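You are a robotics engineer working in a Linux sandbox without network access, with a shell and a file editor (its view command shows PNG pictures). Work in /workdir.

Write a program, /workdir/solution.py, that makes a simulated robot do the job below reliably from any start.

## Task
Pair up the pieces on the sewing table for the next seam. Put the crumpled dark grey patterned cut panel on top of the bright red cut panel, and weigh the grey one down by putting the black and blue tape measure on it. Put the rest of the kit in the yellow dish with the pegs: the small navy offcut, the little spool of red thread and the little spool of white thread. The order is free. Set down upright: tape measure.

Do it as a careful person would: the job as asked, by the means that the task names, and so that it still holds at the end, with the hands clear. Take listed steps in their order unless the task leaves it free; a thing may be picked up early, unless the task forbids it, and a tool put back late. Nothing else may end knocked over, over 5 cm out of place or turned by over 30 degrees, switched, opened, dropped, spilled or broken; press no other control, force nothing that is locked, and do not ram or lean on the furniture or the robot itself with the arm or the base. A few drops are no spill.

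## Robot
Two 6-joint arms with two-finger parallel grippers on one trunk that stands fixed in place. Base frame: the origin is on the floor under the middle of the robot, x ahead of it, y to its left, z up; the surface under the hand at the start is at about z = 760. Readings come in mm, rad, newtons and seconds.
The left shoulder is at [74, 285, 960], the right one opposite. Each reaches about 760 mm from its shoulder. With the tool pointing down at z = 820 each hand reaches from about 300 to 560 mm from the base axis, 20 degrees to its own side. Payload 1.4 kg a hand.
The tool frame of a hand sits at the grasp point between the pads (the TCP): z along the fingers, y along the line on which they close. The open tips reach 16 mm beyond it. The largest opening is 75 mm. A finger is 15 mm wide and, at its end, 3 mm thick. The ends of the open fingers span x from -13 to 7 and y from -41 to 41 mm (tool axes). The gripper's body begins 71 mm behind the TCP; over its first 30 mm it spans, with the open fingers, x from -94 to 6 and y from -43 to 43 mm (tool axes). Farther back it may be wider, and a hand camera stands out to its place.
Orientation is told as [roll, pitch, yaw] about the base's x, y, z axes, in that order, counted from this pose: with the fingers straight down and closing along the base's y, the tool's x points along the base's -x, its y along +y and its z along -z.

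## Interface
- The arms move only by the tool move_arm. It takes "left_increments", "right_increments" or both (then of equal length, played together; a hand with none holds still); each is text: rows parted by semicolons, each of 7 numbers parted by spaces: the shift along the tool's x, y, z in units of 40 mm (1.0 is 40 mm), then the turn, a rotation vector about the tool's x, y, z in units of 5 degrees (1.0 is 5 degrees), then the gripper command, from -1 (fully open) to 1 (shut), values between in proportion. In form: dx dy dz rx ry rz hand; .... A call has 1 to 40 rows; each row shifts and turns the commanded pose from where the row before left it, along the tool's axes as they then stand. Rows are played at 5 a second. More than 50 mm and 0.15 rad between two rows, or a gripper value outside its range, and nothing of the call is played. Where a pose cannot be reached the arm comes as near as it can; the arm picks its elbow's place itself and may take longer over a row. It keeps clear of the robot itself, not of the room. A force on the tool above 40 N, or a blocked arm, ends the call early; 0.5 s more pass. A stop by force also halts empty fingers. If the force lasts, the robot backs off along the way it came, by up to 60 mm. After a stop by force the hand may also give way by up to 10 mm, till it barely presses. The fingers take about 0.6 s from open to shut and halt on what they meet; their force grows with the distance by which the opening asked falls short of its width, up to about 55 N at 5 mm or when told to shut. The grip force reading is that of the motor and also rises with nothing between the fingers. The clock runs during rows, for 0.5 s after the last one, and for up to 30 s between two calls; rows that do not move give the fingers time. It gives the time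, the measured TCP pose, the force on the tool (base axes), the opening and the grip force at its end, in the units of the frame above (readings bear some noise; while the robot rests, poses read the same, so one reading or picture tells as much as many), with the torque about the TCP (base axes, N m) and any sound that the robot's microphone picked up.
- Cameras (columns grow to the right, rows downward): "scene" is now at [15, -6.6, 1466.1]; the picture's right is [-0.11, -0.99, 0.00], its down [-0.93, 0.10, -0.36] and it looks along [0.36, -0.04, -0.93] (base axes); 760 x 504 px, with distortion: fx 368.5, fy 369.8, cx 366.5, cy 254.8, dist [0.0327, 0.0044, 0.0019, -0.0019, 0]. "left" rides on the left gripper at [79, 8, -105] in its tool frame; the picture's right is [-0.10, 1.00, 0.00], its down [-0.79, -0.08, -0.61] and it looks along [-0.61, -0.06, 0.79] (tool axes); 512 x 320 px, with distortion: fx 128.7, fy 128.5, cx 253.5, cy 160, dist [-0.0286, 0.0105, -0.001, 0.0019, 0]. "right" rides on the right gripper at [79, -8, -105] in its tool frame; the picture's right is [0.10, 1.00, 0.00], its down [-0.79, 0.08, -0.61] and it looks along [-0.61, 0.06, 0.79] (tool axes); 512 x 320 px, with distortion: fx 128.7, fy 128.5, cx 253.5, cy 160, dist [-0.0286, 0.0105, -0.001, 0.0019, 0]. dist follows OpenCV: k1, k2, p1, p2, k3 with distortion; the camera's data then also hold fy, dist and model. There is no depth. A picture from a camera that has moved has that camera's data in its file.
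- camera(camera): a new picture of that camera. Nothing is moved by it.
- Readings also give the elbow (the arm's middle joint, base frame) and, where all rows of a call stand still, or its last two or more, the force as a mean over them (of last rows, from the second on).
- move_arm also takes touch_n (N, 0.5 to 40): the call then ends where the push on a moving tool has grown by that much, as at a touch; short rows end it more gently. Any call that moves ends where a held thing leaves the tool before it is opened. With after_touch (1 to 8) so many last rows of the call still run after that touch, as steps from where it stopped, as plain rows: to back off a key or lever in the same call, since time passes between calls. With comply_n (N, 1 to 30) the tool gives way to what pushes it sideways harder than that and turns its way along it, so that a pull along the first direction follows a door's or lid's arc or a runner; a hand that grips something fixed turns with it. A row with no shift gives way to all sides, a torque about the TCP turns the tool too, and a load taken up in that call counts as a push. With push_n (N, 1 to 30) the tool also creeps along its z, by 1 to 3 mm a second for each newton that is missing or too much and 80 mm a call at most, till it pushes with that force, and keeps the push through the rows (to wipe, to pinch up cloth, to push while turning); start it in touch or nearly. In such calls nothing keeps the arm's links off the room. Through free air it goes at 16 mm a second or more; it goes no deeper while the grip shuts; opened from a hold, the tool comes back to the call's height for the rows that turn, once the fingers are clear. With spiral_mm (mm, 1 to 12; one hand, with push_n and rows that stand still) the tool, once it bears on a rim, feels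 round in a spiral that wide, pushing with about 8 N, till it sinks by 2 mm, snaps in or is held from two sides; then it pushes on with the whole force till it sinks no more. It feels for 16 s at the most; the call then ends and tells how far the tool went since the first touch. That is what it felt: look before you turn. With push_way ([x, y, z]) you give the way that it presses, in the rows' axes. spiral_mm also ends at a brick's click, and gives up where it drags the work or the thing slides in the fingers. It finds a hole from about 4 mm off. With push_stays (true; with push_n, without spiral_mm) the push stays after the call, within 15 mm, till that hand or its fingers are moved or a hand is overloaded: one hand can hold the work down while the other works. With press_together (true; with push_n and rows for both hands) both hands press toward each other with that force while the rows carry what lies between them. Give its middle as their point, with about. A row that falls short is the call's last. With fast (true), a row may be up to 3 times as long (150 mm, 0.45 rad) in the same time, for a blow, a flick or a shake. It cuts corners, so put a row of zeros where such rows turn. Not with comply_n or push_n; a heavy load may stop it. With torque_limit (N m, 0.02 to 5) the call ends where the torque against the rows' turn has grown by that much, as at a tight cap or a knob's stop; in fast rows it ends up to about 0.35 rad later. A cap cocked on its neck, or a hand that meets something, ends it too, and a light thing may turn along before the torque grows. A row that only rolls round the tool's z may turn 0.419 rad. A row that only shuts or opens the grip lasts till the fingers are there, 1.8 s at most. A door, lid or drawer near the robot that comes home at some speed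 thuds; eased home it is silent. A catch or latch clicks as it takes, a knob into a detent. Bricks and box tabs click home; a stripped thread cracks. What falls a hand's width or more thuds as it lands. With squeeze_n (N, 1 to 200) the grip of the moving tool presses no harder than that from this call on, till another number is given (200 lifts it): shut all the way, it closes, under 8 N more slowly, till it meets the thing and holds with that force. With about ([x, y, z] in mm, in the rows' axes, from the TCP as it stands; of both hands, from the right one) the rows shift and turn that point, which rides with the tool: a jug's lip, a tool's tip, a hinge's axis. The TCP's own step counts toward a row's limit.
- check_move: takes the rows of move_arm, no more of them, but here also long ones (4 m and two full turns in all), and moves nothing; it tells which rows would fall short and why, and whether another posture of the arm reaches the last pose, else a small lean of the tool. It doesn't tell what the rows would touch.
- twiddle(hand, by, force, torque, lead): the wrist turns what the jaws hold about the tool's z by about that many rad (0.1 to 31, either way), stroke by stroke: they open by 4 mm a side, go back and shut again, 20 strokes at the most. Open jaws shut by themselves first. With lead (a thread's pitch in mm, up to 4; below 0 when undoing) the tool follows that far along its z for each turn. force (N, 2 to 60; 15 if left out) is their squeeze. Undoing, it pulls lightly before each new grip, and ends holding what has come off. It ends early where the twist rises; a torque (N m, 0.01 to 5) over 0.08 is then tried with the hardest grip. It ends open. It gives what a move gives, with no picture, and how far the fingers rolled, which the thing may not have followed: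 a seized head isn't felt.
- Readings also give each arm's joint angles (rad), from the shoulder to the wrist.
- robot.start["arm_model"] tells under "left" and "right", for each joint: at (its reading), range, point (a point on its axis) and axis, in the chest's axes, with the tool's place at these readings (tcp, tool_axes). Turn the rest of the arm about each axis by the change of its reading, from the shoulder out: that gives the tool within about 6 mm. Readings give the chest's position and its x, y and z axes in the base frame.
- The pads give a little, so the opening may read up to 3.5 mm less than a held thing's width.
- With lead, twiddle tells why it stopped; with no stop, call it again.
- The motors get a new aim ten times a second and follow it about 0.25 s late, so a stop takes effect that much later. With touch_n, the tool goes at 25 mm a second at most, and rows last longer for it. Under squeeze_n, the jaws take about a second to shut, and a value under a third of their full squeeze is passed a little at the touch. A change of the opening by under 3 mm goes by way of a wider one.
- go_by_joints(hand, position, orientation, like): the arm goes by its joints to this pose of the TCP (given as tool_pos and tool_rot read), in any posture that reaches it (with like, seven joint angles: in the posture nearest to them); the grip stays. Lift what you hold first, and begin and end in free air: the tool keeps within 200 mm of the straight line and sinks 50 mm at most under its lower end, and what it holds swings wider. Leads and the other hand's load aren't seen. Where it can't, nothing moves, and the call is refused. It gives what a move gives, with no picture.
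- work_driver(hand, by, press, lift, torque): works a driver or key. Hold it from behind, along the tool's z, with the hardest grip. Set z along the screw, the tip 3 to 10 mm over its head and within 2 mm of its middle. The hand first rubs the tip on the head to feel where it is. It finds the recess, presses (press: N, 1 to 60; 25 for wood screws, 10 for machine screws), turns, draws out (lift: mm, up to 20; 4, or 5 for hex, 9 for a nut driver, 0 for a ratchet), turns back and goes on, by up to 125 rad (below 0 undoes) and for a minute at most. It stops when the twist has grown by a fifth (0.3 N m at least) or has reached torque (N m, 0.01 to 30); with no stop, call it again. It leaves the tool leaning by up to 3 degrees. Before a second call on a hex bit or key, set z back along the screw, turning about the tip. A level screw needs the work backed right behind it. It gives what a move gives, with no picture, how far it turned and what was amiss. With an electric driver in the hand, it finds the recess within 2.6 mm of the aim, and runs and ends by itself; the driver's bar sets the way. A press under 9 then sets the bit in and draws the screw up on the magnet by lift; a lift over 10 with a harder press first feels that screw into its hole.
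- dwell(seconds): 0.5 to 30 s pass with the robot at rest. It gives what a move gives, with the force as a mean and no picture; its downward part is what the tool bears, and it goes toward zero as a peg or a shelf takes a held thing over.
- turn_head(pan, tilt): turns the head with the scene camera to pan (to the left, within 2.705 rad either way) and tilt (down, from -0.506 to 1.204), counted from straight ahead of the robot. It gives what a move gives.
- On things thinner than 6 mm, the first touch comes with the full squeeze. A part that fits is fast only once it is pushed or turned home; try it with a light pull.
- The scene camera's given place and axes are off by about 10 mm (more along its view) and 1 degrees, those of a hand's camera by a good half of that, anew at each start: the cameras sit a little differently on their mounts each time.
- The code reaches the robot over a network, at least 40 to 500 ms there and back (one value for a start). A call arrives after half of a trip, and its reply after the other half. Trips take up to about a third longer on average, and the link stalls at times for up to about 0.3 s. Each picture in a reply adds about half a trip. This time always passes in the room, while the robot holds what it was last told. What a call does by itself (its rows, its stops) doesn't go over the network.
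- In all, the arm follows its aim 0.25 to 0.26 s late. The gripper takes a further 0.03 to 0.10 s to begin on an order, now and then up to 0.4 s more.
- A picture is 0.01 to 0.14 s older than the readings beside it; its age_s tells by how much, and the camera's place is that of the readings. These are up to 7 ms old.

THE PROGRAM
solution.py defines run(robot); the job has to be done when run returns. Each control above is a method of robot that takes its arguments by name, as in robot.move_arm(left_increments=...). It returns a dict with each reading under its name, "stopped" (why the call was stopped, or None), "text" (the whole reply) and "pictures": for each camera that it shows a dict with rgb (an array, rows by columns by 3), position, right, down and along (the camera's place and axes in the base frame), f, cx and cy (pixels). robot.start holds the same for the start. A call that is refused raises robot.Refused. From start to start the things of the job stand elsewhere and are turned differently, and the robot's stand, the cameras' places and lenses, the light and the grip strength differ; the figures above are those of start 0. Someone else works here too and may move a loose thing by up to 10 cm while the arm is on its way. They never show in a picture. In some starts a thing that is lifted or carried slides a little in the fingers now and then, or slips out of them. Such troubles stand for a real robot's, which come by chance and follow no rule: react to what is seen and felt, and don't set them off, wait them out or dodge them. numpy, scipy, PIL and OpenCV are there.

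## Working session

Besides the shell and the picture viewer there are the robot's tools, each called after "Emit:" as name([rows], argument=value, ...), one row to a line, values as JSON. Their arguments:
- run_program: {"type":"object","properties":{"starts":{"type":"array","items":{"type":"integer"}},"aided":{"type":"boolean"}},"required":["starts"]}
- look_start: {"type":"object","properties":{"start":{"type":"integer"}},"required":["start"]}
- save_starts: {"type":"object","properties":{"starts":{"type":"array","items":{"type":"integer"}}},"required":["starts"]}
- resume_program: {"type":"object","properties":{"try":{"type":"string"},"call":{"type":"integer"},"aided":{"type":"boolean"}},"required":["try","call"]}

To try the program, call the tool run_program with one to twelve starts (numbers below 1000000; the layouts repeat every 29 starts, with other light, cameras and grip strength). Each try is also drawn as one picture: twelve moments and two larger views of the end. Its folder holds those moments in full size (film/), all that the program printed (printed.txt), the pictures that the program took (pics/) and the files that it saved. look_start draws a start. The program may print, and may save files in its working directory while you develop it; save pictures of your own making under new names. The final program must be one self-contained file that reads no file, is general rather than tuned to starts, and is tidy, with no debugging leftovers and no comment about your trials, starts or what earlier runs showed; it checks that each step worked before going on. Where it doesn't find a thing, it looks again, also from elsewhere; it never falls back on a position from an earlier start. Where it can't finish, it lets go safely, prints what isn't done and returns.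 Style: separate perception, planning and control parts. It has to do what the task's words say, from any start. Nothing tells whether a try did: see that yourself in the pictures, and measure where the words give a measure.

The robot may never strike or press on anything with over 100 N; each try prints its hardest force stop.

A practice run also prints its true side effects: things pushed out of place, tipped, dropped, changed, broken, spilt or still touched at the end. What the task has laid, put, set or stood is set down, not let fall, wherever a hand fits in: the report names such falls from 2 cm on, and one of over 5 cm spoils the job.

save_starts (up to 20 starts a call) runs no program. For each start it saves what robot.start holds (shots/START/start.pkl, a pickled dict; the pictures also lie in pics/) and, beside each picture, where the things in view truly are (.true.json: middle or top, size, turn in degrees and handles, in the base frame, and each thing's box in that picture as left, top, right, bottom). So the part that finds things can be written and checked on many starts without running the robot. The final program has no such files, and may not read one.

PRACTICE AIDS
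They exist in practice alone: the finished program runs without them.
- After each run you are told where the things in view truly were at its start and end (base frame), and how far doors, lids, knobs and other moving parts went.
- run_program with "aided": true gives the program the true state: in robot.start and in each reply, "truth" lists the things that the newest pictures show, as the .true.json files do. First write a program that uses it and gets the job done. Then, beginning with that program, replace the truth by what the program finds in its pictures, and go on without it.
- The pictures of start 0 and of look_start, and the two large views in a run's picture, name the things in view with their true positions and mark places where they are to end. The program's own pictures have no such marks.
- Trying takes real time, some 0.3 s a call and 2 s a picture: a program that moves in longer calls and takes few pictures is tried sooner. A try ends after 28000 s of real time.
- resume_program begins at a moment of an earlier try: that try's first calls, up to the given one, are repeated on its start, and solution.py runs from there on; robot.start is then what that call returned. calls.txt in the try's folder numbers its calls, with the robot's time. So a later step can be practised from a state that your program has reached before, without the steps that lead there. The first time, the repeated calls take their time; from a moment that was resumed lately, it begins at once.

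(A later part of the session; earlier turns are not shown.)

View /workdir/view/a.png

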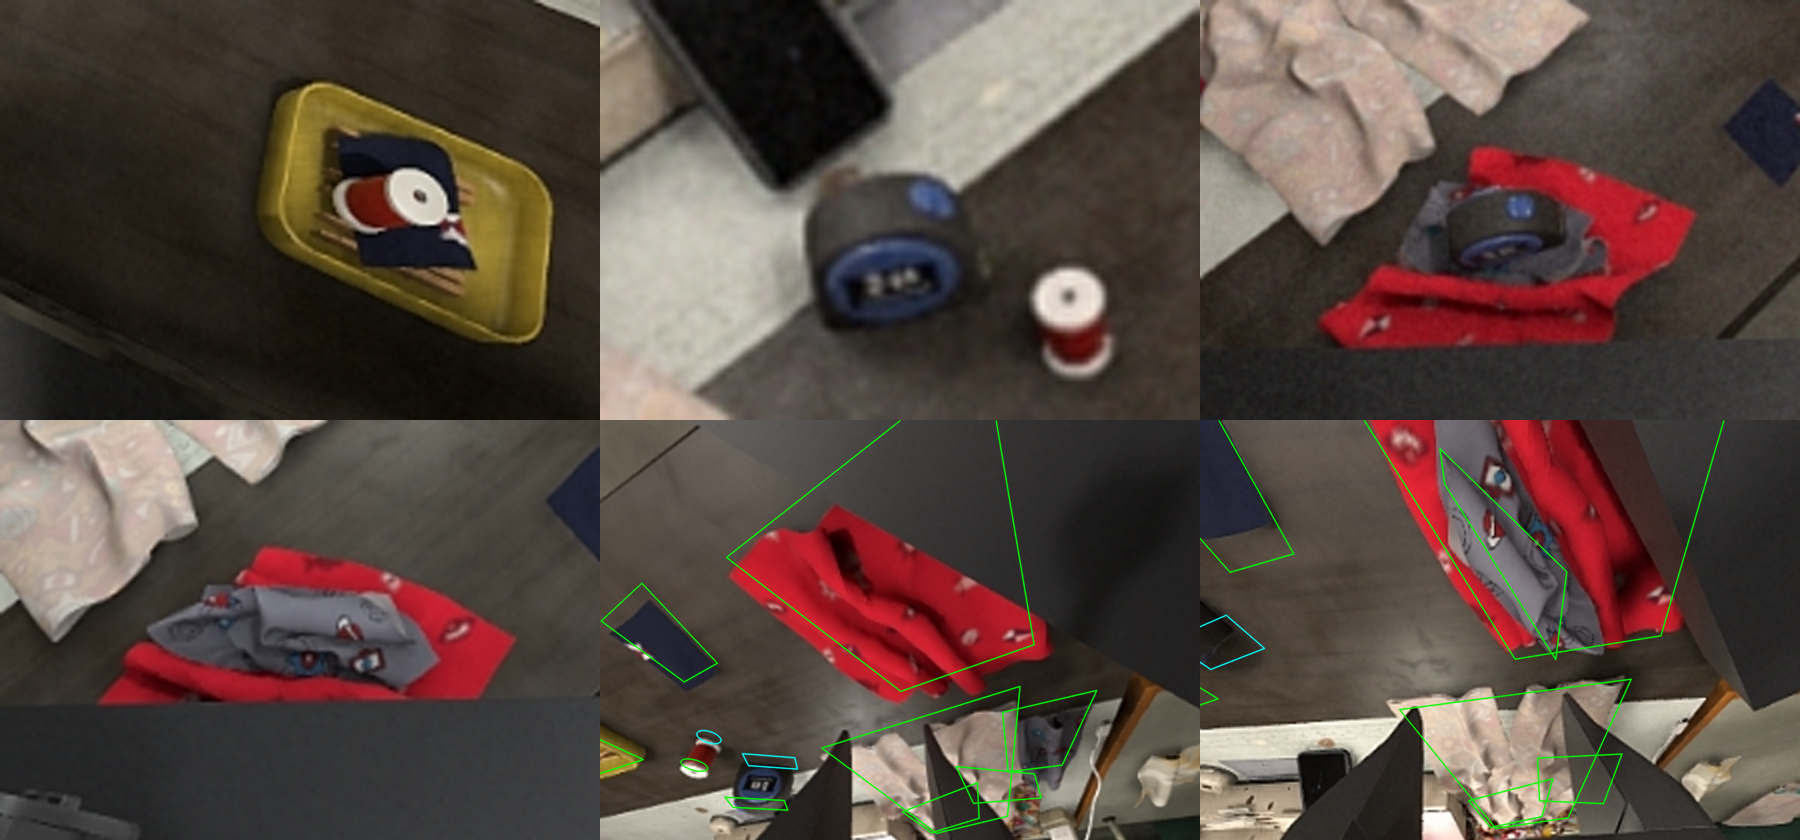

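```bash
cd /workdir && cat src/a_common.py src/b_perceive.py | head -420
```

```text
"""Pair up two cut panels under a tape measure and tidy the rest of the kit into the peg dish.

Parts: shared geometry, perception, planning, control and the job itself.
Lengths are in mm and angles in degrees, in the robot's base frame, unless said otherwise.
A pose of a hand is an array [x, y, z, yaw, lean, roll]: yaw is the way the hand faces (from its
camera to its fingers), lean tips the fingers that way and roll tips them to the side.
"""
import itertools
from dataclasses import dataclass, replace

import cv2
import numpy as np
from scipy import ndimage
from scipy.spatial import ConvexHull
from scipy.spatial.transform import Rotation

# ======================================================================================
# Shared geometry
# ======================================================================================

TABLE_Z = 760.0
FULL_OPENING = 75.0
TIP_REACH = 16.0
UP = np.array([0.0, 0.0, 1.0])
FINGERS_DOWN = np.diag([-1.0, 1.0, -1.0])
SIDE = {"left": 1, "right": -1}

GREY, RED, OFFCUT, TAPE, DISH = "grey panel", "red panel", "navy offcut", "tape measure", "dish"
THREADS = {"red spool": "red", "white spool": "white"}
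GOALS = {GREY: RED, TAPE: GREY, OFFCUT: DISH, **dict.fromkeys(THREADS, DISH)}
CLOTHS = (GREY, RED, OFFCUT)

BOARD_DEPTH = 320.0
PEG_TOPS = 14.0
TAPE_SIZE = (76.0, 35.0, 65.0)
SPOOL_SIZE = (28.0, 28.0, 43.0)
DISH_SIZE = (130.0, 100.0, 25.0)


def wrap(angle, period=360.0):
    return (angle + period / 2) % period - period / 2


def heading(yaw):
    """The level unit vector that points along yaw."""
    yaw = np.radians(yaw)
    return np.stack([np.cos(yaw), np.sin(yaw), 0 * yaw], -1)


def level_axes(yaw):
    """The ways ahead, to the left and up, as rows."""
    ahead = heading(yaw)
    return np.stack([ahead, np.cross(UP, ahead), 0 * ahead + UP], -2)


def lattice(*counts):
    """All whole-numbered points up to so many steps from zero along each axis."""
    return np.array(list(itertools.product(*(range(-count, count + 1) for count in counts))), float)


def ring(radius, height, angles):
    return radius * heading(np.asarray(angles, float)) + height * UP


def bearing(vector):
    return np.degrees(np.arctan2(vector[..., 1], vector[..., 0]))


def unit(vector):
    return vector / np.maximum(np.linalg.norm(vector, axis=-1, keepdims=True), 1e-9)


def tool_axes(pose):
    """The tool's axes, as columns, at one pose or many."""
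    angles = np.asarray(pose)[..., [3, 5, 4]] * [1, 1, -1]
    turn = Rotation.from_euler("ZXY", angles.reshape(-1, 3), degrees=True).as_matrix()
    return (turn @ FINGERS_DOWN).reshape(angles.shape + (3,))


def pose_of(position, axes, near_yaw):
    yaw, roll, pitch = Rotation.from_matrix(axes @ FINGERS_DOWN).as_euler("ZXY", degrees=True)
    return np.array([*position, near_yaw + wrap(yaw - near_yaw), -pitch, roll])


def shifted(pose, offset):
    moved = np.array(pose, float)
    moved[..., :3] += offset
    return moved


def placed(points, poses):
    """Tool points in the base frame, for one pose or many."""
    return poses[..., None, :3] + points @ np.swapaxes(tool_axes(poses), -1, -2)


@dataclass
class Thing:
    """A thing on the table, as the upright box around it; yaw is the way of its first size.

    It rests on something floor above the table. A cloth also has cover: the points of the table on
    which it was seen. A tape measure that lies on its side has its foot to the left of yaw.
    """
    name: str
    centre: np.ndarray
    size: tuple
    yaw: float = 0.0
    upright: bool = True
    floor: float = 0.0
    quality: float = 1.0
    cover: np.ndarray = None
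    seen_close: bool = False

    @property
    def top(self):
        return self.centre[2] + self.size[2] / 2

    @property
    def corners(self):
        return self.centre + lattice(1, 1, 1) * self.size / 2 @ level_axes(self.yaw)

    def local(self, points):
        return (points - self.centre) @ level_axes(self.yaw).T

    def distance(self, points):
        """The distance of points from the box, below zero inside it."""
        excess = np.abs(self.local(points)) - np.array(self.size) / 2
        return np.linalg.norm(np.maximum(excess, 0), axis=-1) + np.minimum(excess.max(-1), 0)

    def margin(self, points):
        """How far points lie inside the thing's outline, seen from above."""
        if self.cover is None:
            return (np.array(self.size[:2]) / 2 - np.abs(self.local(points)[..., :2])).min(-1)
        sides = ConvexHull(self.cover[:, :2]).equations
        return -(points[..., :2] @ sides[:, :2].T + sides[:, 2]).max(-1)

    def moved(self, offset):
        return replace(self, centre=self.centre + offset,
                       cover=None if self.cover is None else self.cover + offset)


@dataclass
class Seam:
    """The line on which the dark front board meets the pale top that bears the machine."""
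    normal: np.ndarray
    offset: float

    def depth(self, points):
        return points @ self.normal - self.offset


@dataclass
class Table:
    """What is known of the sewing table: its seam and the things on it, by name."""
    seam: Seam
    things: dict

    def correct(self, offset):
        """Shifts all that only the head camera has seen."""
        self.seam.offset += self.seam.normal @ offset
        self.things = {name: thing if thing.seen_close else thing.moved(offset)
                       for name, thing in self.things.items()}


MOUNT = Thing("robot's mounting plate", np.array([0.0, 0.0, 880.0]), (320.0, 800.0, 30.0))


# ======================================================================================
# Perception
# ======================================================================================

CELL = 2.0    # the spacing of the points at which the table is searched


def ramp(value, low, high):
    return np.clip((value - low) / (high - low), 0, 1)


def blur(image, sigma):
    return cv2.GaussianBlur(image.astype(np.float32), (0, 0), sigma)


class Picture:
    """One camera picture, as maps of how much each pixel has of the colours that matter."""

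    def __init__(self, data, correction=0.0):
        self.data = data
        self.position = np.array(data["position"]) + correction
        self.close = bool(self.position[2] < TABLE_Z + 450)
        self.axes = np.array([data["right"], data["down"], data["along"]])
        self.channels = blur(data["rgb"], 0.6).transpose(2, 0, 1)
        red, green, blue = np.log(self.channels + 8)
        light, warm, cool = (red + green + blue) / 3, red - green, blue - green
        plain = (np.abs(warm) < 0.25) & (np.abs(cool) < 0.25)
        pale = plain & (light >= np.percentile(light[plain], 80))
        cool = cool - np.clip(np.median(cool[pale]) + 0.07, -0.04, 0.04)
        self.maps = {
            "light": light,
            "hidden": np.zeros(light.shape, np.float32),
            "red": ramp(warm + 0.7 * np.minimum(cool, 0), 0.35, 0.7),
            "yellow": ramp(cool, -0.3, -0.6) * ramp(warm, 0.42, 0.3),
            "blue": ramp(cool - warm, -0.05, 0.55) * ramp(cool, -0.05, 0.1),
            "navy": ramp(cool, 0.08, 0.24) * ramp(warm, 0.2, 0.08) * ramp(light, 4.7, 4.4),
            "grey": ramp(cool, -0.03, 0.05) * ramp(warm, 0.45, 0.25) * ramp(light, 5.3, 5.1),
            "white": ramp(np.hypot(warm - 0.02, cool + 0.04), 0.22, 0.11) * ramp(light, 3.6, 4.1),
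        }
        thin_lines = cv2.morphologyEx(self.maps["blue"], cv2.MORPH_TOPHAT, np.ones((7, 7)))
        self.maps["near blue"] = cv2.dilate(np.minimum(self.maps["blue"] + self.close * thin_lines, 1), None)

    def pixels(self, points):
        data = self.data
        x, y, z = np.moveaxis((points - self.position) @ self.axes.T, -1, 0)
        x, y = x / np.maximum(z, 1), y / np.maximum(z, 1)
        k1, k2, p1, p2, k3 = data["dist"]
        r2 = np.minimum(x * x + y * y, 9)
        radial = 1 + r2 * (k1 + r2 * (k2 + r2 * k3))
        column = data["f"] * (x * radial + 2 * p1 * x * y + p2 * (r2 + 2 * x * x)) + data["cx"]
        row = data["fy"] * (y * radial + p1 * (r2 + 2 * y * y) + 2 * p2 * x * y) + data["cy"]
        return np.stack([np.where(z > 1, row, -1), column])

    def sample(self, points, *colours):
        """The named maps at the places where points appear; zero outside the picture."""
        pixels = self.pixels(points)
        values = [ndimage.map_coordinates(self.maps[colour], pixels, order=1) for colour in colours]
        return values if len(values) > 1 else values[0]

    def contrast(self, points, across):
        """How plainly edges run through the points."""
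        sides = self.pixels(np.array([points + across, points - across]))
        steps = [np.subtract(*ndimage.map_coordinates(channel, sides, order=1)) for channel in self.channels]
        return np.sqrt(np.linalg.norm(steps, axis=0)).mean(-1)

    def paint(self, colour, points, value):
        """Sets a map in and around the outline of the points."""
        outline = cv2.convexHull(self.pixels(points)[::-1].T.round().astype(np.int32))
        self.maps[colour] = np.ascontiguousarray(self.maps[colour])
        cv2.fillConvexPoly(self.maps[colour], outline, value)
        cv2.polylines(self.maps[colour], [outline], True, value, 5)


@dataclass
class Area:
    """A round part of the table to search, cut down to some depths behind the seam and off one thing."""
    centre: np.ndarray
    radius: float
    seam: Seam = None
    depths: tuple = (-BOARD_DEPTH, 50.0)
    off: Thing = None

    def grid(self, height):
        """A square of points at a height over the table, and which of them belong to the area."""
        steps = np.arange(-self.radius, self.radius + CELL, CELL)
        x, y = np.meshgrid(steps, steps, indexing="ij")
        points = np.stack([x + self.centre[0], y + self.centre[1], 0 * x + TABLE_Z + height], -1)
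        inside = np.hypot(x, y) <= self.radius
        if self.seam:
            depth = self.seam.depth(points)
            inside &= (depth > self.depths[0]) & (depth < self.depths[1])
        if self.off:
            inside[inside] = self.off.margin(points[inside]) < -8
        return points, inside


def best_shift(score, steps, counts):
    """The shift with the best score: on a grid of so many steps each way, then on ever finer ones."""
    best, moves = np.zeros(len(counts)), lattice(*counts)
    for scale in (1, 0.6, 0.6, 0.3, 0.3, 0.15):
        shifts = best + scale * moves @ steps
        best, moves = shifts[score(shifts).argmax()], lattice(*np.minimum(counts, 1))
    return best


FINGER_EDGES = np.array([[(11.3, 38.1, 3.9), (11.3, 46.8, -28.1)], [(11.3, 46.8, -28.1), (11.3, 57.7, -53.1)],
                         [(11.3, 36.3, -8.1), (11.3, 38.8, -53.1)], [(-15.4, 37.5, -3.1), (-32.5, 37.5, -30.1)]])


def camera_shift(views):
    """How far a hand's camera sits from its given place, in tool axes.

    views are pictures of the fully open fingers, each with the hand's pose.
    """
    edges = np.concatenate([FINGER_EDGES, FINGER_EDGES * [1, -1, 1]])
    points = np.linspace(edges[:, 0], edges[:, 1], 10).reshape(-1, 3)

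    def score(shifts):
        return sum(picture.contrast(placed(points - shifts[:, None], pose), 1.4 * tool_axes(pose)[:, 1])
                   for picture, pose in views)

    picture, pose = views[0]
    return best_shift(score, np.diag([1.4, 1.4, 2.6]) @ picture.axes @ tool_axes(pose), (9, 9, 9))


def behind_mount(picture, points):
    """Whether the robot's mounting plate hides the points from the camera."""
    if picture.position[2] < MOUNT.top:
        return np.zeros(points.shape[:-1], bool)
    share = (MOUNT.top - points[..., 2:]) / (picture.position[2] - points[..., 2:])
    return MOUNT.distance(points + share * (picture.position - points)) < 12


def find_seam(picture):
    """The longest straight border with dark in front of it and pale behind it."""
    def contrast(yaw, offsets):
        along = np.arange(-800, 800, 8)[:, None] * heading(yaw + 90)
        points = offsets[:, None, None] * heading(yaw) + along + TABLE_Z * UP
        score = 1.0
        for gap in (5, 14):
            front = picture.sample(points - gap * heading(yaw), "light")
            back, white = picture.sample(points + gap * heading(yaw), "light", "white")
            score = score * ramp(back - front, 0.1, 0.9) * white * (front > 0)
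        return 8 * score.sum(-1)

    yaw, offset = 0.0, 550.0
    for yaws, offsets in ((np.arange(-70, 70, 1.0), np.arange(-300, 300, 4.0)),
                          (np.arange(-1, 1, 0.1), np.arange(-10, 10, 0.5))):
        scores = np.array([contrast(yaw + change, offset + offsets) for change in yaws])
        i, j = np.unravel_index(scores.argmax(), scores.shape)
        yaw, offset = yaw + yaws[i], offset + offsets[j]
    return Seam(heading(yaw), offset) if scores.max() > 200 else None


# ---- Cloth: patches of one colour, seen from straight above ----


def disc(diameter):
    cells = 2 * int(diameter / CELL / 2) + 1
    return cv2.getStructuringElement(cv2.MORPH_ELLIPSE, (cells, cells))


def patches(picture, area, colour, height, narrowest):
    """The points of each patch of a colour, with its print filled in; the largest comes first.

    A patch may go on behind what is marked as hidden.
    """
    points, inside = area.grid(height)
    seen, hidden = picture.sample(points, colour, "hidden")
    mask = (blur(np.maximum(seen, hidden), 1.2) > 0.5) & inside & ~behind_mount(picture, points)
    mask = cv2.morphologyEx(mask.astype(np.uint8), cv2.MORPH_CLOSE, disc(10))
    holes, _ = ndimage.label(mask == 0)
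    mask[np.bincount(holes.ravel())[holes] * CELL**2 < 800] = 1
    labels, count = ndimage.label(cv2.morphologyEx(mask, cv2.MORPH_OPEN, disc(narrowest)))
    labels[hidden > 0.5] = 0
    return sorted((points[labels == label + 1] for label in range(count)), key=len, reverse=True)


def cloth(name, points, height):
    _, sides, yaw = cv2.minAreaRect(points[:, :2].astype(np.float32))
    centre = np.array([*points.mean(0)[:2], TABLE_Z + height / 2])
    return Thing(name, centre, (max(sides), min(sides), height), yaw + 90 * (sides[1] > sides[0]),
                 cover=points)


def sized(found, least, most=np.inf):
    return [points for points in found if least < len(points) * CELL**2 < most]


def find_red_panel(picture, area):
    parts = sized(patches(picture, area, "red", 8, 14), 900)
    if not sized(parts, 2500):
        return None
    near = [part for part in parts if np.linalg.norm(part.mean(0) - parts[0].mean(0)) < 170]
    return cloth(RED, np.concatenate(near), 34)


def find_grey_panel(picture, area):
    for points in sized(patches(picture, area, "grey", 8, 26), 1800, 25000):
        if picture.sample(points, "navy").mean() < 0.4:
            return cloth(GREY, points, 26)
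    return None


def find_offcut(picture, area):
    for points in sized(patches(picture, area, "navy", 3, 18), 1000, 8000):
        if picture.sample(points, "navy").mean() > 0.78:
            return cloth(OFFCUT, points, 6)
    return None


# ---- Rigid things: a model of their looks, tried at many places ----


def best_fit(picture, likeness, places, step, turn=0.0):
    """The centre and yaw with the best likeness, and that likeness: the most promising places, refined.

    From close up, the apparent size also tells how far along the line of sight the thing is.
    """
    if not len(places):
        return None, None, -np.inf

    def shifted_place(place, shifts):
        centres = place[:3] + shifts[:, :3] * [1, 1, 0]
        return centres + shifts[:, 2:3] * unit(picture.position - centres), place[3] + shifts[:, 3]

    def refined(place):
        def score(shifts):
            return likeness(*shifted_place(place, shifts)) - (shifts[:, 2] / 90)**2

        steps = np.diag([0.6 * step, 0.6 * step, 8.0, 0.6 * turn])
        shift = best_shift(score, steps, (1, 1, int(picture.close), int(turn > 0)))[None]
        return tuple(value[0] for value in (*shifted_place(place, shift), score(shift)))

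    scores = np.concatenate([likeness(part[:, :3], part[:, 3])
                             for part in np.array_split(places, len(places) // 2000 + 1)])
    fits = []
    for _ in range(6):
        place = places[scores.argmax()]
        close = np.linalg.norm((places - place)[:, :2], axis=1) < 3 * step
        scores[close & (np.abs(wrap((places - place)[:, 3])) <= 2 * turn)] = -np.inf
        fits.append(refined(place))
    return max(fits, key=lambda fit: fit[2])


def places_near(picture, area, colour, height, reach, step, yaws=(0,)):
    """Places [x, y, z, yaw] at a height over the area that have some of a colour within reach."""
    points, inside = area.grid(height)
    near = ndimage.distance_transform_edt(picture.sample(points, colour) < 0.65) * CELL <= reach
    every = np.s_[::int(step / CELL), ::int(step / CELL)]
    spots = points[every][(near & inside)[every]]
    spots = spots[~behind_mount(picture, spots)]
    return np.column_stack([np.repeat(spots, len(yaws), 0), np.tile(yaws, len(spots))])
```

```bash
cd /workdir && cat src/a_common.py src/b_perceive.py | tail -n +421
```

```text
DISH_TAPER = 3.0     # how far the foot of the dish's wall stands inside its rim


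def find_dish(picture, area):
    """Fits the dish's outline, which has yellow inside it and none outside."""
    length, width, height = DISH_SIZE
    steps = np.linspace(-0.36, 0.36, 8)
    half = np.array([(length * s, width / 2, 0, 0, 1, 0) for s in steps]
                    + [(length / 2, width * s, 0, 1, 0, 0) for s in steps])
    sides, outward = np.split(np.concatenate([half, -half]), 2, axis=1)

    def likeness(centres, yaws):
        normals = outward @ level_axes(yaws)
        rim = centres[:, None] + sides @ level_axes(yaws) + height / 2 * UP
        wall_shows = ((height * normals - DISH_TAPER * UP) * (picture.position - rim)).sum(-1) > 0
        outline = rim - wall_shows[..., None] * 0.9 * (DISH_TAPER * normals + height * UP)
        return sum(-np.sign(gap) * picture.sample(outline + gap * normals, "yellow").mean(-1)
                   for gap in (-6, -1.5, 2.5, 8)) / 2

    places = np.concatenate([places_near(picture, area, "yellow", height / 2 + rise, 40, 10, range(0, 180, 15))
                             for rise in ((-8, 0, 8) if picture.close else (0,))])
    centre, yaw, quality = best_fit(picture, likeness, places, 10, 15)
    return Thing(DISH, centre, DISH_SIZE, yaw, quality=quality) if quality > 0.35 else None


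def spool_sides(picture, centres, axes):
    """Axes for each spool, as rows: toward the camera, sideways, and toward its end that shows."""
    view = unit(picture.position - centres)
    facing = (axes * view).sum(-1, keepdims=True)
    axes = np.where(facing < 0, -axes, axes)
    side = unit(np.cross(axes, view))
    return np.stack([np.cross(side, axes), side, axes], -2), np.abs(facing[..., 0])


def spool_outline(margin, count=6):
    """Points round the two ends and along the two flanks of a spool, as it is seen."""
    radius, arc = SPOOL_SIZE[0] / 2 + margin, np.linspace(-80, 80, count)
    ends = ring(radius, -SPOOL_SIZE[2] / 2 - margin * heading(arc)[:, :1], arc)
    flanks = ring(radius - 1.3, np.linspace(-14, 14, count)[:, None], [90])
    return np.concatenate([ends, -ends, flanks, -flanks])


def spool_likeness(picture, thread, centres, axes, crowded):
    """How much it looks as if a spool of that thread lay along each axis through each centre.

    Where it is crowded, a part of the spool may be hidden.
    """
    end = SPOOL_SIZE[2] / 2
    turned, facing = spool_sides(picture, centres, axes)

    def seen(points, *colours):
        return picture.sample(centres[:, None] + points @ turned, *colours)

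    inner, outer = (seen(spool_outline(margin), "light", "red", "yellow") for margin in (-2.5, 3))
    step, red, yellow = np.subtract(inner, outer)
    edges = np.tanh(np.maximum(step, -0.6 * step) / 0.4 + 2 * np.maximum(red - yellow, 0))
    edges = edges.reshape(-1, 4, 6).mean(-1)
    cap_light, cap = seen(ring(9, end, range(0, 360, 45)), "light", "white")
    hole = np.tanh((cap_light.min(-1) - seen(ring(0, end, [0]), "light")[:, 0]) / 0.15)
    cap_shows = ramp(facing, 0.15, 0.4)
    red, white = seen(np.concatenate([ring(12.7, z, (-40, 0, 40)) for z in (-13, -4, 6)]), "red", "white")
    wound = np.sort(red if thread == "red" else white * (1 - red))[:, 4 * crowded:].mean(-1)
    if thread == "red":
        wound = np.minimum(wound * (1.2 + 3 * ramp(facing, 0.9, 0.97)), 1)
    else:
        wound = wound * ramp(red[:, 6:].mean(-1), 0.7, 0.2)
    weakest = edges[:, 1] if crowded else edges[:, [0, 2, 3]].min(-1)
    shape = 0.6 * edges.mean(-1) + 0.4 * weakest + 0.15 * hole * cap_shows
    apart = 1 - seen(spool_outline(7), "red").mean(-1)
    return shape * wound * apart * (1 - cap_shows * (1 - cap.mean(-1)))


def find_spool(picture, area, name, floor=0.0, stood=True):
    """Finds a spool on something floor above the table; in doubt it stands or lies as it did before."""
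    thread = THREADS[name]
    diameter, _, length = SPOOL_SIZE
    found = []
    for upright, size in ((True, SPOOL_SIZE), (False, (length, diameter, diameter))):
        def likeness(centres, yaws):
            return spool_likeness(picture, thread, centres, UP if upright else heading(yaws), floor > 0)

        yaws, turn = ((0,), 0) if upright else (range(0, 180, 30), 30)
        places = places_near(picture, area, thread, floor + size[2] / 2, 16, 4, yaws)
        centre, yaw, quality = best_fit(picture, likeness, places, 4, turn)
        found.append(Thing(name, centre, size, yaw, upright, floor, quality - 0.1 * (upright != stood)))
    spool = max(found, key=lambda spool: spool.quality)
    if spool.quality < 0.42:
        return None
    return snapped(picture, spool) if picture.close else spool


def snapped(picture, spool):
    """The spool, shifted till its outline lies right on the edges in the picture."""
    turned, _ = spool_sides(picture, spool.centre, UP if spool.upright else heading(spool.yaw))
    outline, outer = (spool.centre + spool_outline(margin, 12) @ turned for margin in (0, 1))
    view = unit(spool.centre - picture.position)

    def score(shifts):
        rise = spool.top + shifts[:, 2] - spool.size[2] - spool.floor - TABLE_Z
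        return picture.contrast(outline + shifts[:, None], outer - outline) - (rise / 30)**2

    return spool.moved(best_shift(score, np.array([turned[1], np.cross(turned[1], view), 4 * view]), (3, 3, 5)))


def tape_skin():
    """Points on the tape measure, from its hub; their normals, scaled by area; which are blue."""
    skin = []
    for side in (-1, 1):
        for x, z in itertools.product(np.arange(-20, 21, 5), repeat=2):
            covered = abs(x) < 11 if side > 0 else (abs(x) < 19 and abs(z) < 12)
            if np.hypot(x, z) < 23:
                skin.append([x, 17.3 * side, z, 0, 25 * side, 0, not covered])
        for x, z, _ in heading(np.arange(0, 360, 15)):
            skin.append([25.5 * x, 16.5 * side, 25.5 * z, 18 * x, 16 * side, 18 * z, True])
            skin.append([30.5 * x, 15 * side, 30.5 * z, 0, 30 * side, 0, False])
    for angle, y in itertools.product(np.arange(-40, 221, 7.5), np.arange(-10, 11, 4)):
        x, z, _ = heading(angle)
        button = np.hypot((angle - 53) / 18, y / 8.5) < 1
        radius = 34.5 if button else 32.5
        skin.append([radius * x, y, radius * z, 17 * x, 0, 17 * z, button])
    skin = np.array(skin, float)
    return skin[:, :3], skin[:, 3:6], skin[:, 6] > 0


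TAPE_SKIN = tape_skin()


def tape_likeness(picture, centres, axes):
    """How well the blue side plates and button on the black case fit at each centre, with these axes."""
    points, normals, is_blue = TAPE_SKIN
    centres = centres[:, None]
    view = unit(picture.position - centres)
    shown = np.maximum((view @ axes.transpose(0, 2, 1))[:, 0] @ normals.T, 0)
    met = np.mean(picture.sample(centres + points[is_blue] @ axes, "blue", "near blue", "near blue"), 0)
    blue, light = picture.sample(centres + points[~is_blue] @ axes, "blue", "light")
    wrong = (shown[:, ~is_blue] * np.maximum(blue, 0.5 * ramp(light, 4.6, 5.0))).sum(-1)
    side = unit(np.cross(view, UP))
    around = centres + ring(44, 0, range(0, 360, 20)) @ np.concatenate([side, np.cross(side, view), view], 1)
    apart = ramp((picture.sample(around, "blue") > 0.6).mean(-1), 0.5, 0.1)
    return apart * (shown[:, is_blue] * met).sum(-1) / (shown[:, is_blue].sum(-1) + wrong + 30)


def find_tape(picture, area, stood=True):
    """Finds the tape measure; in doubt it stands or lies as it did before."""
    for offcut in sized(patches(picture, replace(area, radius=area.radius + 110), "navy", 3, 18), 1600):
        if picture.sample(offcut, "navy").mean() > 0.78:
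            for colour in ("blue", "near blue"):
                picture.paint(colour, offcut, 0)
    length, thickness, tall = TAPE_SIZE
    found = []
    for roll in (0, 90, -90):
        size = TAPE_SIZE if roll == 0 else (length, tall, thickness)
        tipped = Rotation.from_euler("x", roll, degrees=True).as_matrix().T

        def likeness(centres, yaws):
            return tape_likeness(picture, centres, tipped @ level_axes(yaws))

        places = places_near(picture, area, "near blue", size[2] / 2 + 16, 22, 6, range(0, 360, 20))
        centre, yaw, quality = best_fit(picture, likeness, places - (0, 0, 16, 0), 6, 20)
        quality -= 0.06 * ((roll == 0) != stood)
        if quality > 0.3:
            found.append(Thing(TAPE, centre, size, yaw + 180 * (roll < 0), roll == 0, quality=quality))
    return max(found, key=lambda tape: tape.quality, default=None)


def find_held_tape(picture, pose):
    """The hub of an upright tape measure between the fingers, or None."""
    ahead = heading(pose[3])
    fits = []
    for yaw in (pose[3], pose[3] + 180):
        def hubs(places):
            return pose[:3] + places[:, :1] * ahead + (places[:, 1:2] - 18) * UP

        def score(places):
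            pitched = Rotation.from_euler("y", places[:, 2:], degrees=True).as_matrix()
            likeness = tape_likeness(picture, hubs(places), pitched @ level_axes(yaw))
            return likeness - (places[:, 2] / 100)**2

        place = best_shift(score, np.diag([3.0, 3.0, 10.0]), (9, 12, 2))[None]
        fits.append((score(place)[0], hubs(place)[0]))
    quality, hub = max(fits, key=lambda fit: fit[0])
    return hub if quality > 0.2 else None


# ---- The whole table ----


def find(picture, area, name, last=None):
    """Looks for a thing in an area; last is how it was seen before."""
    floor, stood = (last.floor, last.upright) if last else (0.0, True)
    if name in THREADS:
        return find_spool(picture, area, name, floor, stood)
    area = replace(area, off=None)
    if name == TAPE:
        return find_tape(picture, area, stood)
    if name == GREY:
        return find_grey_panel(picture, replace(area, depths=(-BOARD_DEPTH, 200)))
    return {RED: find_red_panel, OFFCUT: find_offcut, DISH: find_dish}[name](picture, area)


def find_close(picture, table, name, point, radius, last):
    """Looks for a thing round a point, in a picture from a hand."""
    area = Area(point, radius, table.seam, off=table.things.get(RED))
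    if name == GREY and TAPE in table.things:
        picture.paint("hidden", table.things[TAPE].corners, 1)
    thing = find(picture, area, name, last)
    return thing and replace(thing, seen_close=True)


def find_spool_anywhere(picture, board, name, dish, last):
    """A spool in the dish or loose on the board; one that stands where it stood before is likelier."""
    loose = find_spool(picture, board, name, 0.0, not last or last.upright)
    found = [loose]
    if last and not last.floor:
        found.append(find(picture, Area(last.centre, 30), name, last))
    if dish:
        kept = find_spool(picture, Area(dish.centre, 66), name, PEG_TOPS)
        if kept and dish.margin(kept.centre) > 5:
            found = [kept] + [spool for spool in found if spool and dish.margin(spool.centre) < -2]

    def likelihood(spool):
        unmoved = last is not None and np.linalg.norm(spool.centre - last.centre) < 35
        return spool.quality + 0.15 * unmoved - 0.1 * (spool.floor > 0)

    return max(filter(None, found), key=likelihood, default=None)


def find_all(picture, table):
    """The things that an overview shows. The kit is sought from the red panel on to the right."""
    seam, known = table.seam, table.things
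    red = find(picture, Area(seam.normal * seam.offset, 750, seam), RED)
    corner = red.centre if red else seam.normal * seam.offset
    board = Area(corner + 500 * np.cross(seam.normal, UP), 620, seam, off=known.get(RED, red))
    found = {RED: red} | {name: find(picture, board, name, known.get(name)) for name in (DISH, OFFCUT, TAPE)}
    for name in THREADS:
        found[name] = find_spool_anywhere(picture, board, name, found[DISH], known.get(name))
    if found[TAPE]:
        picture.paint("hidden", found[TAPE].corners, 1)
    found[GREY] = find(picture, Area(corner, 380, seam), GREY)
    return {name: thing for name, thing in found.items() if thing}
```

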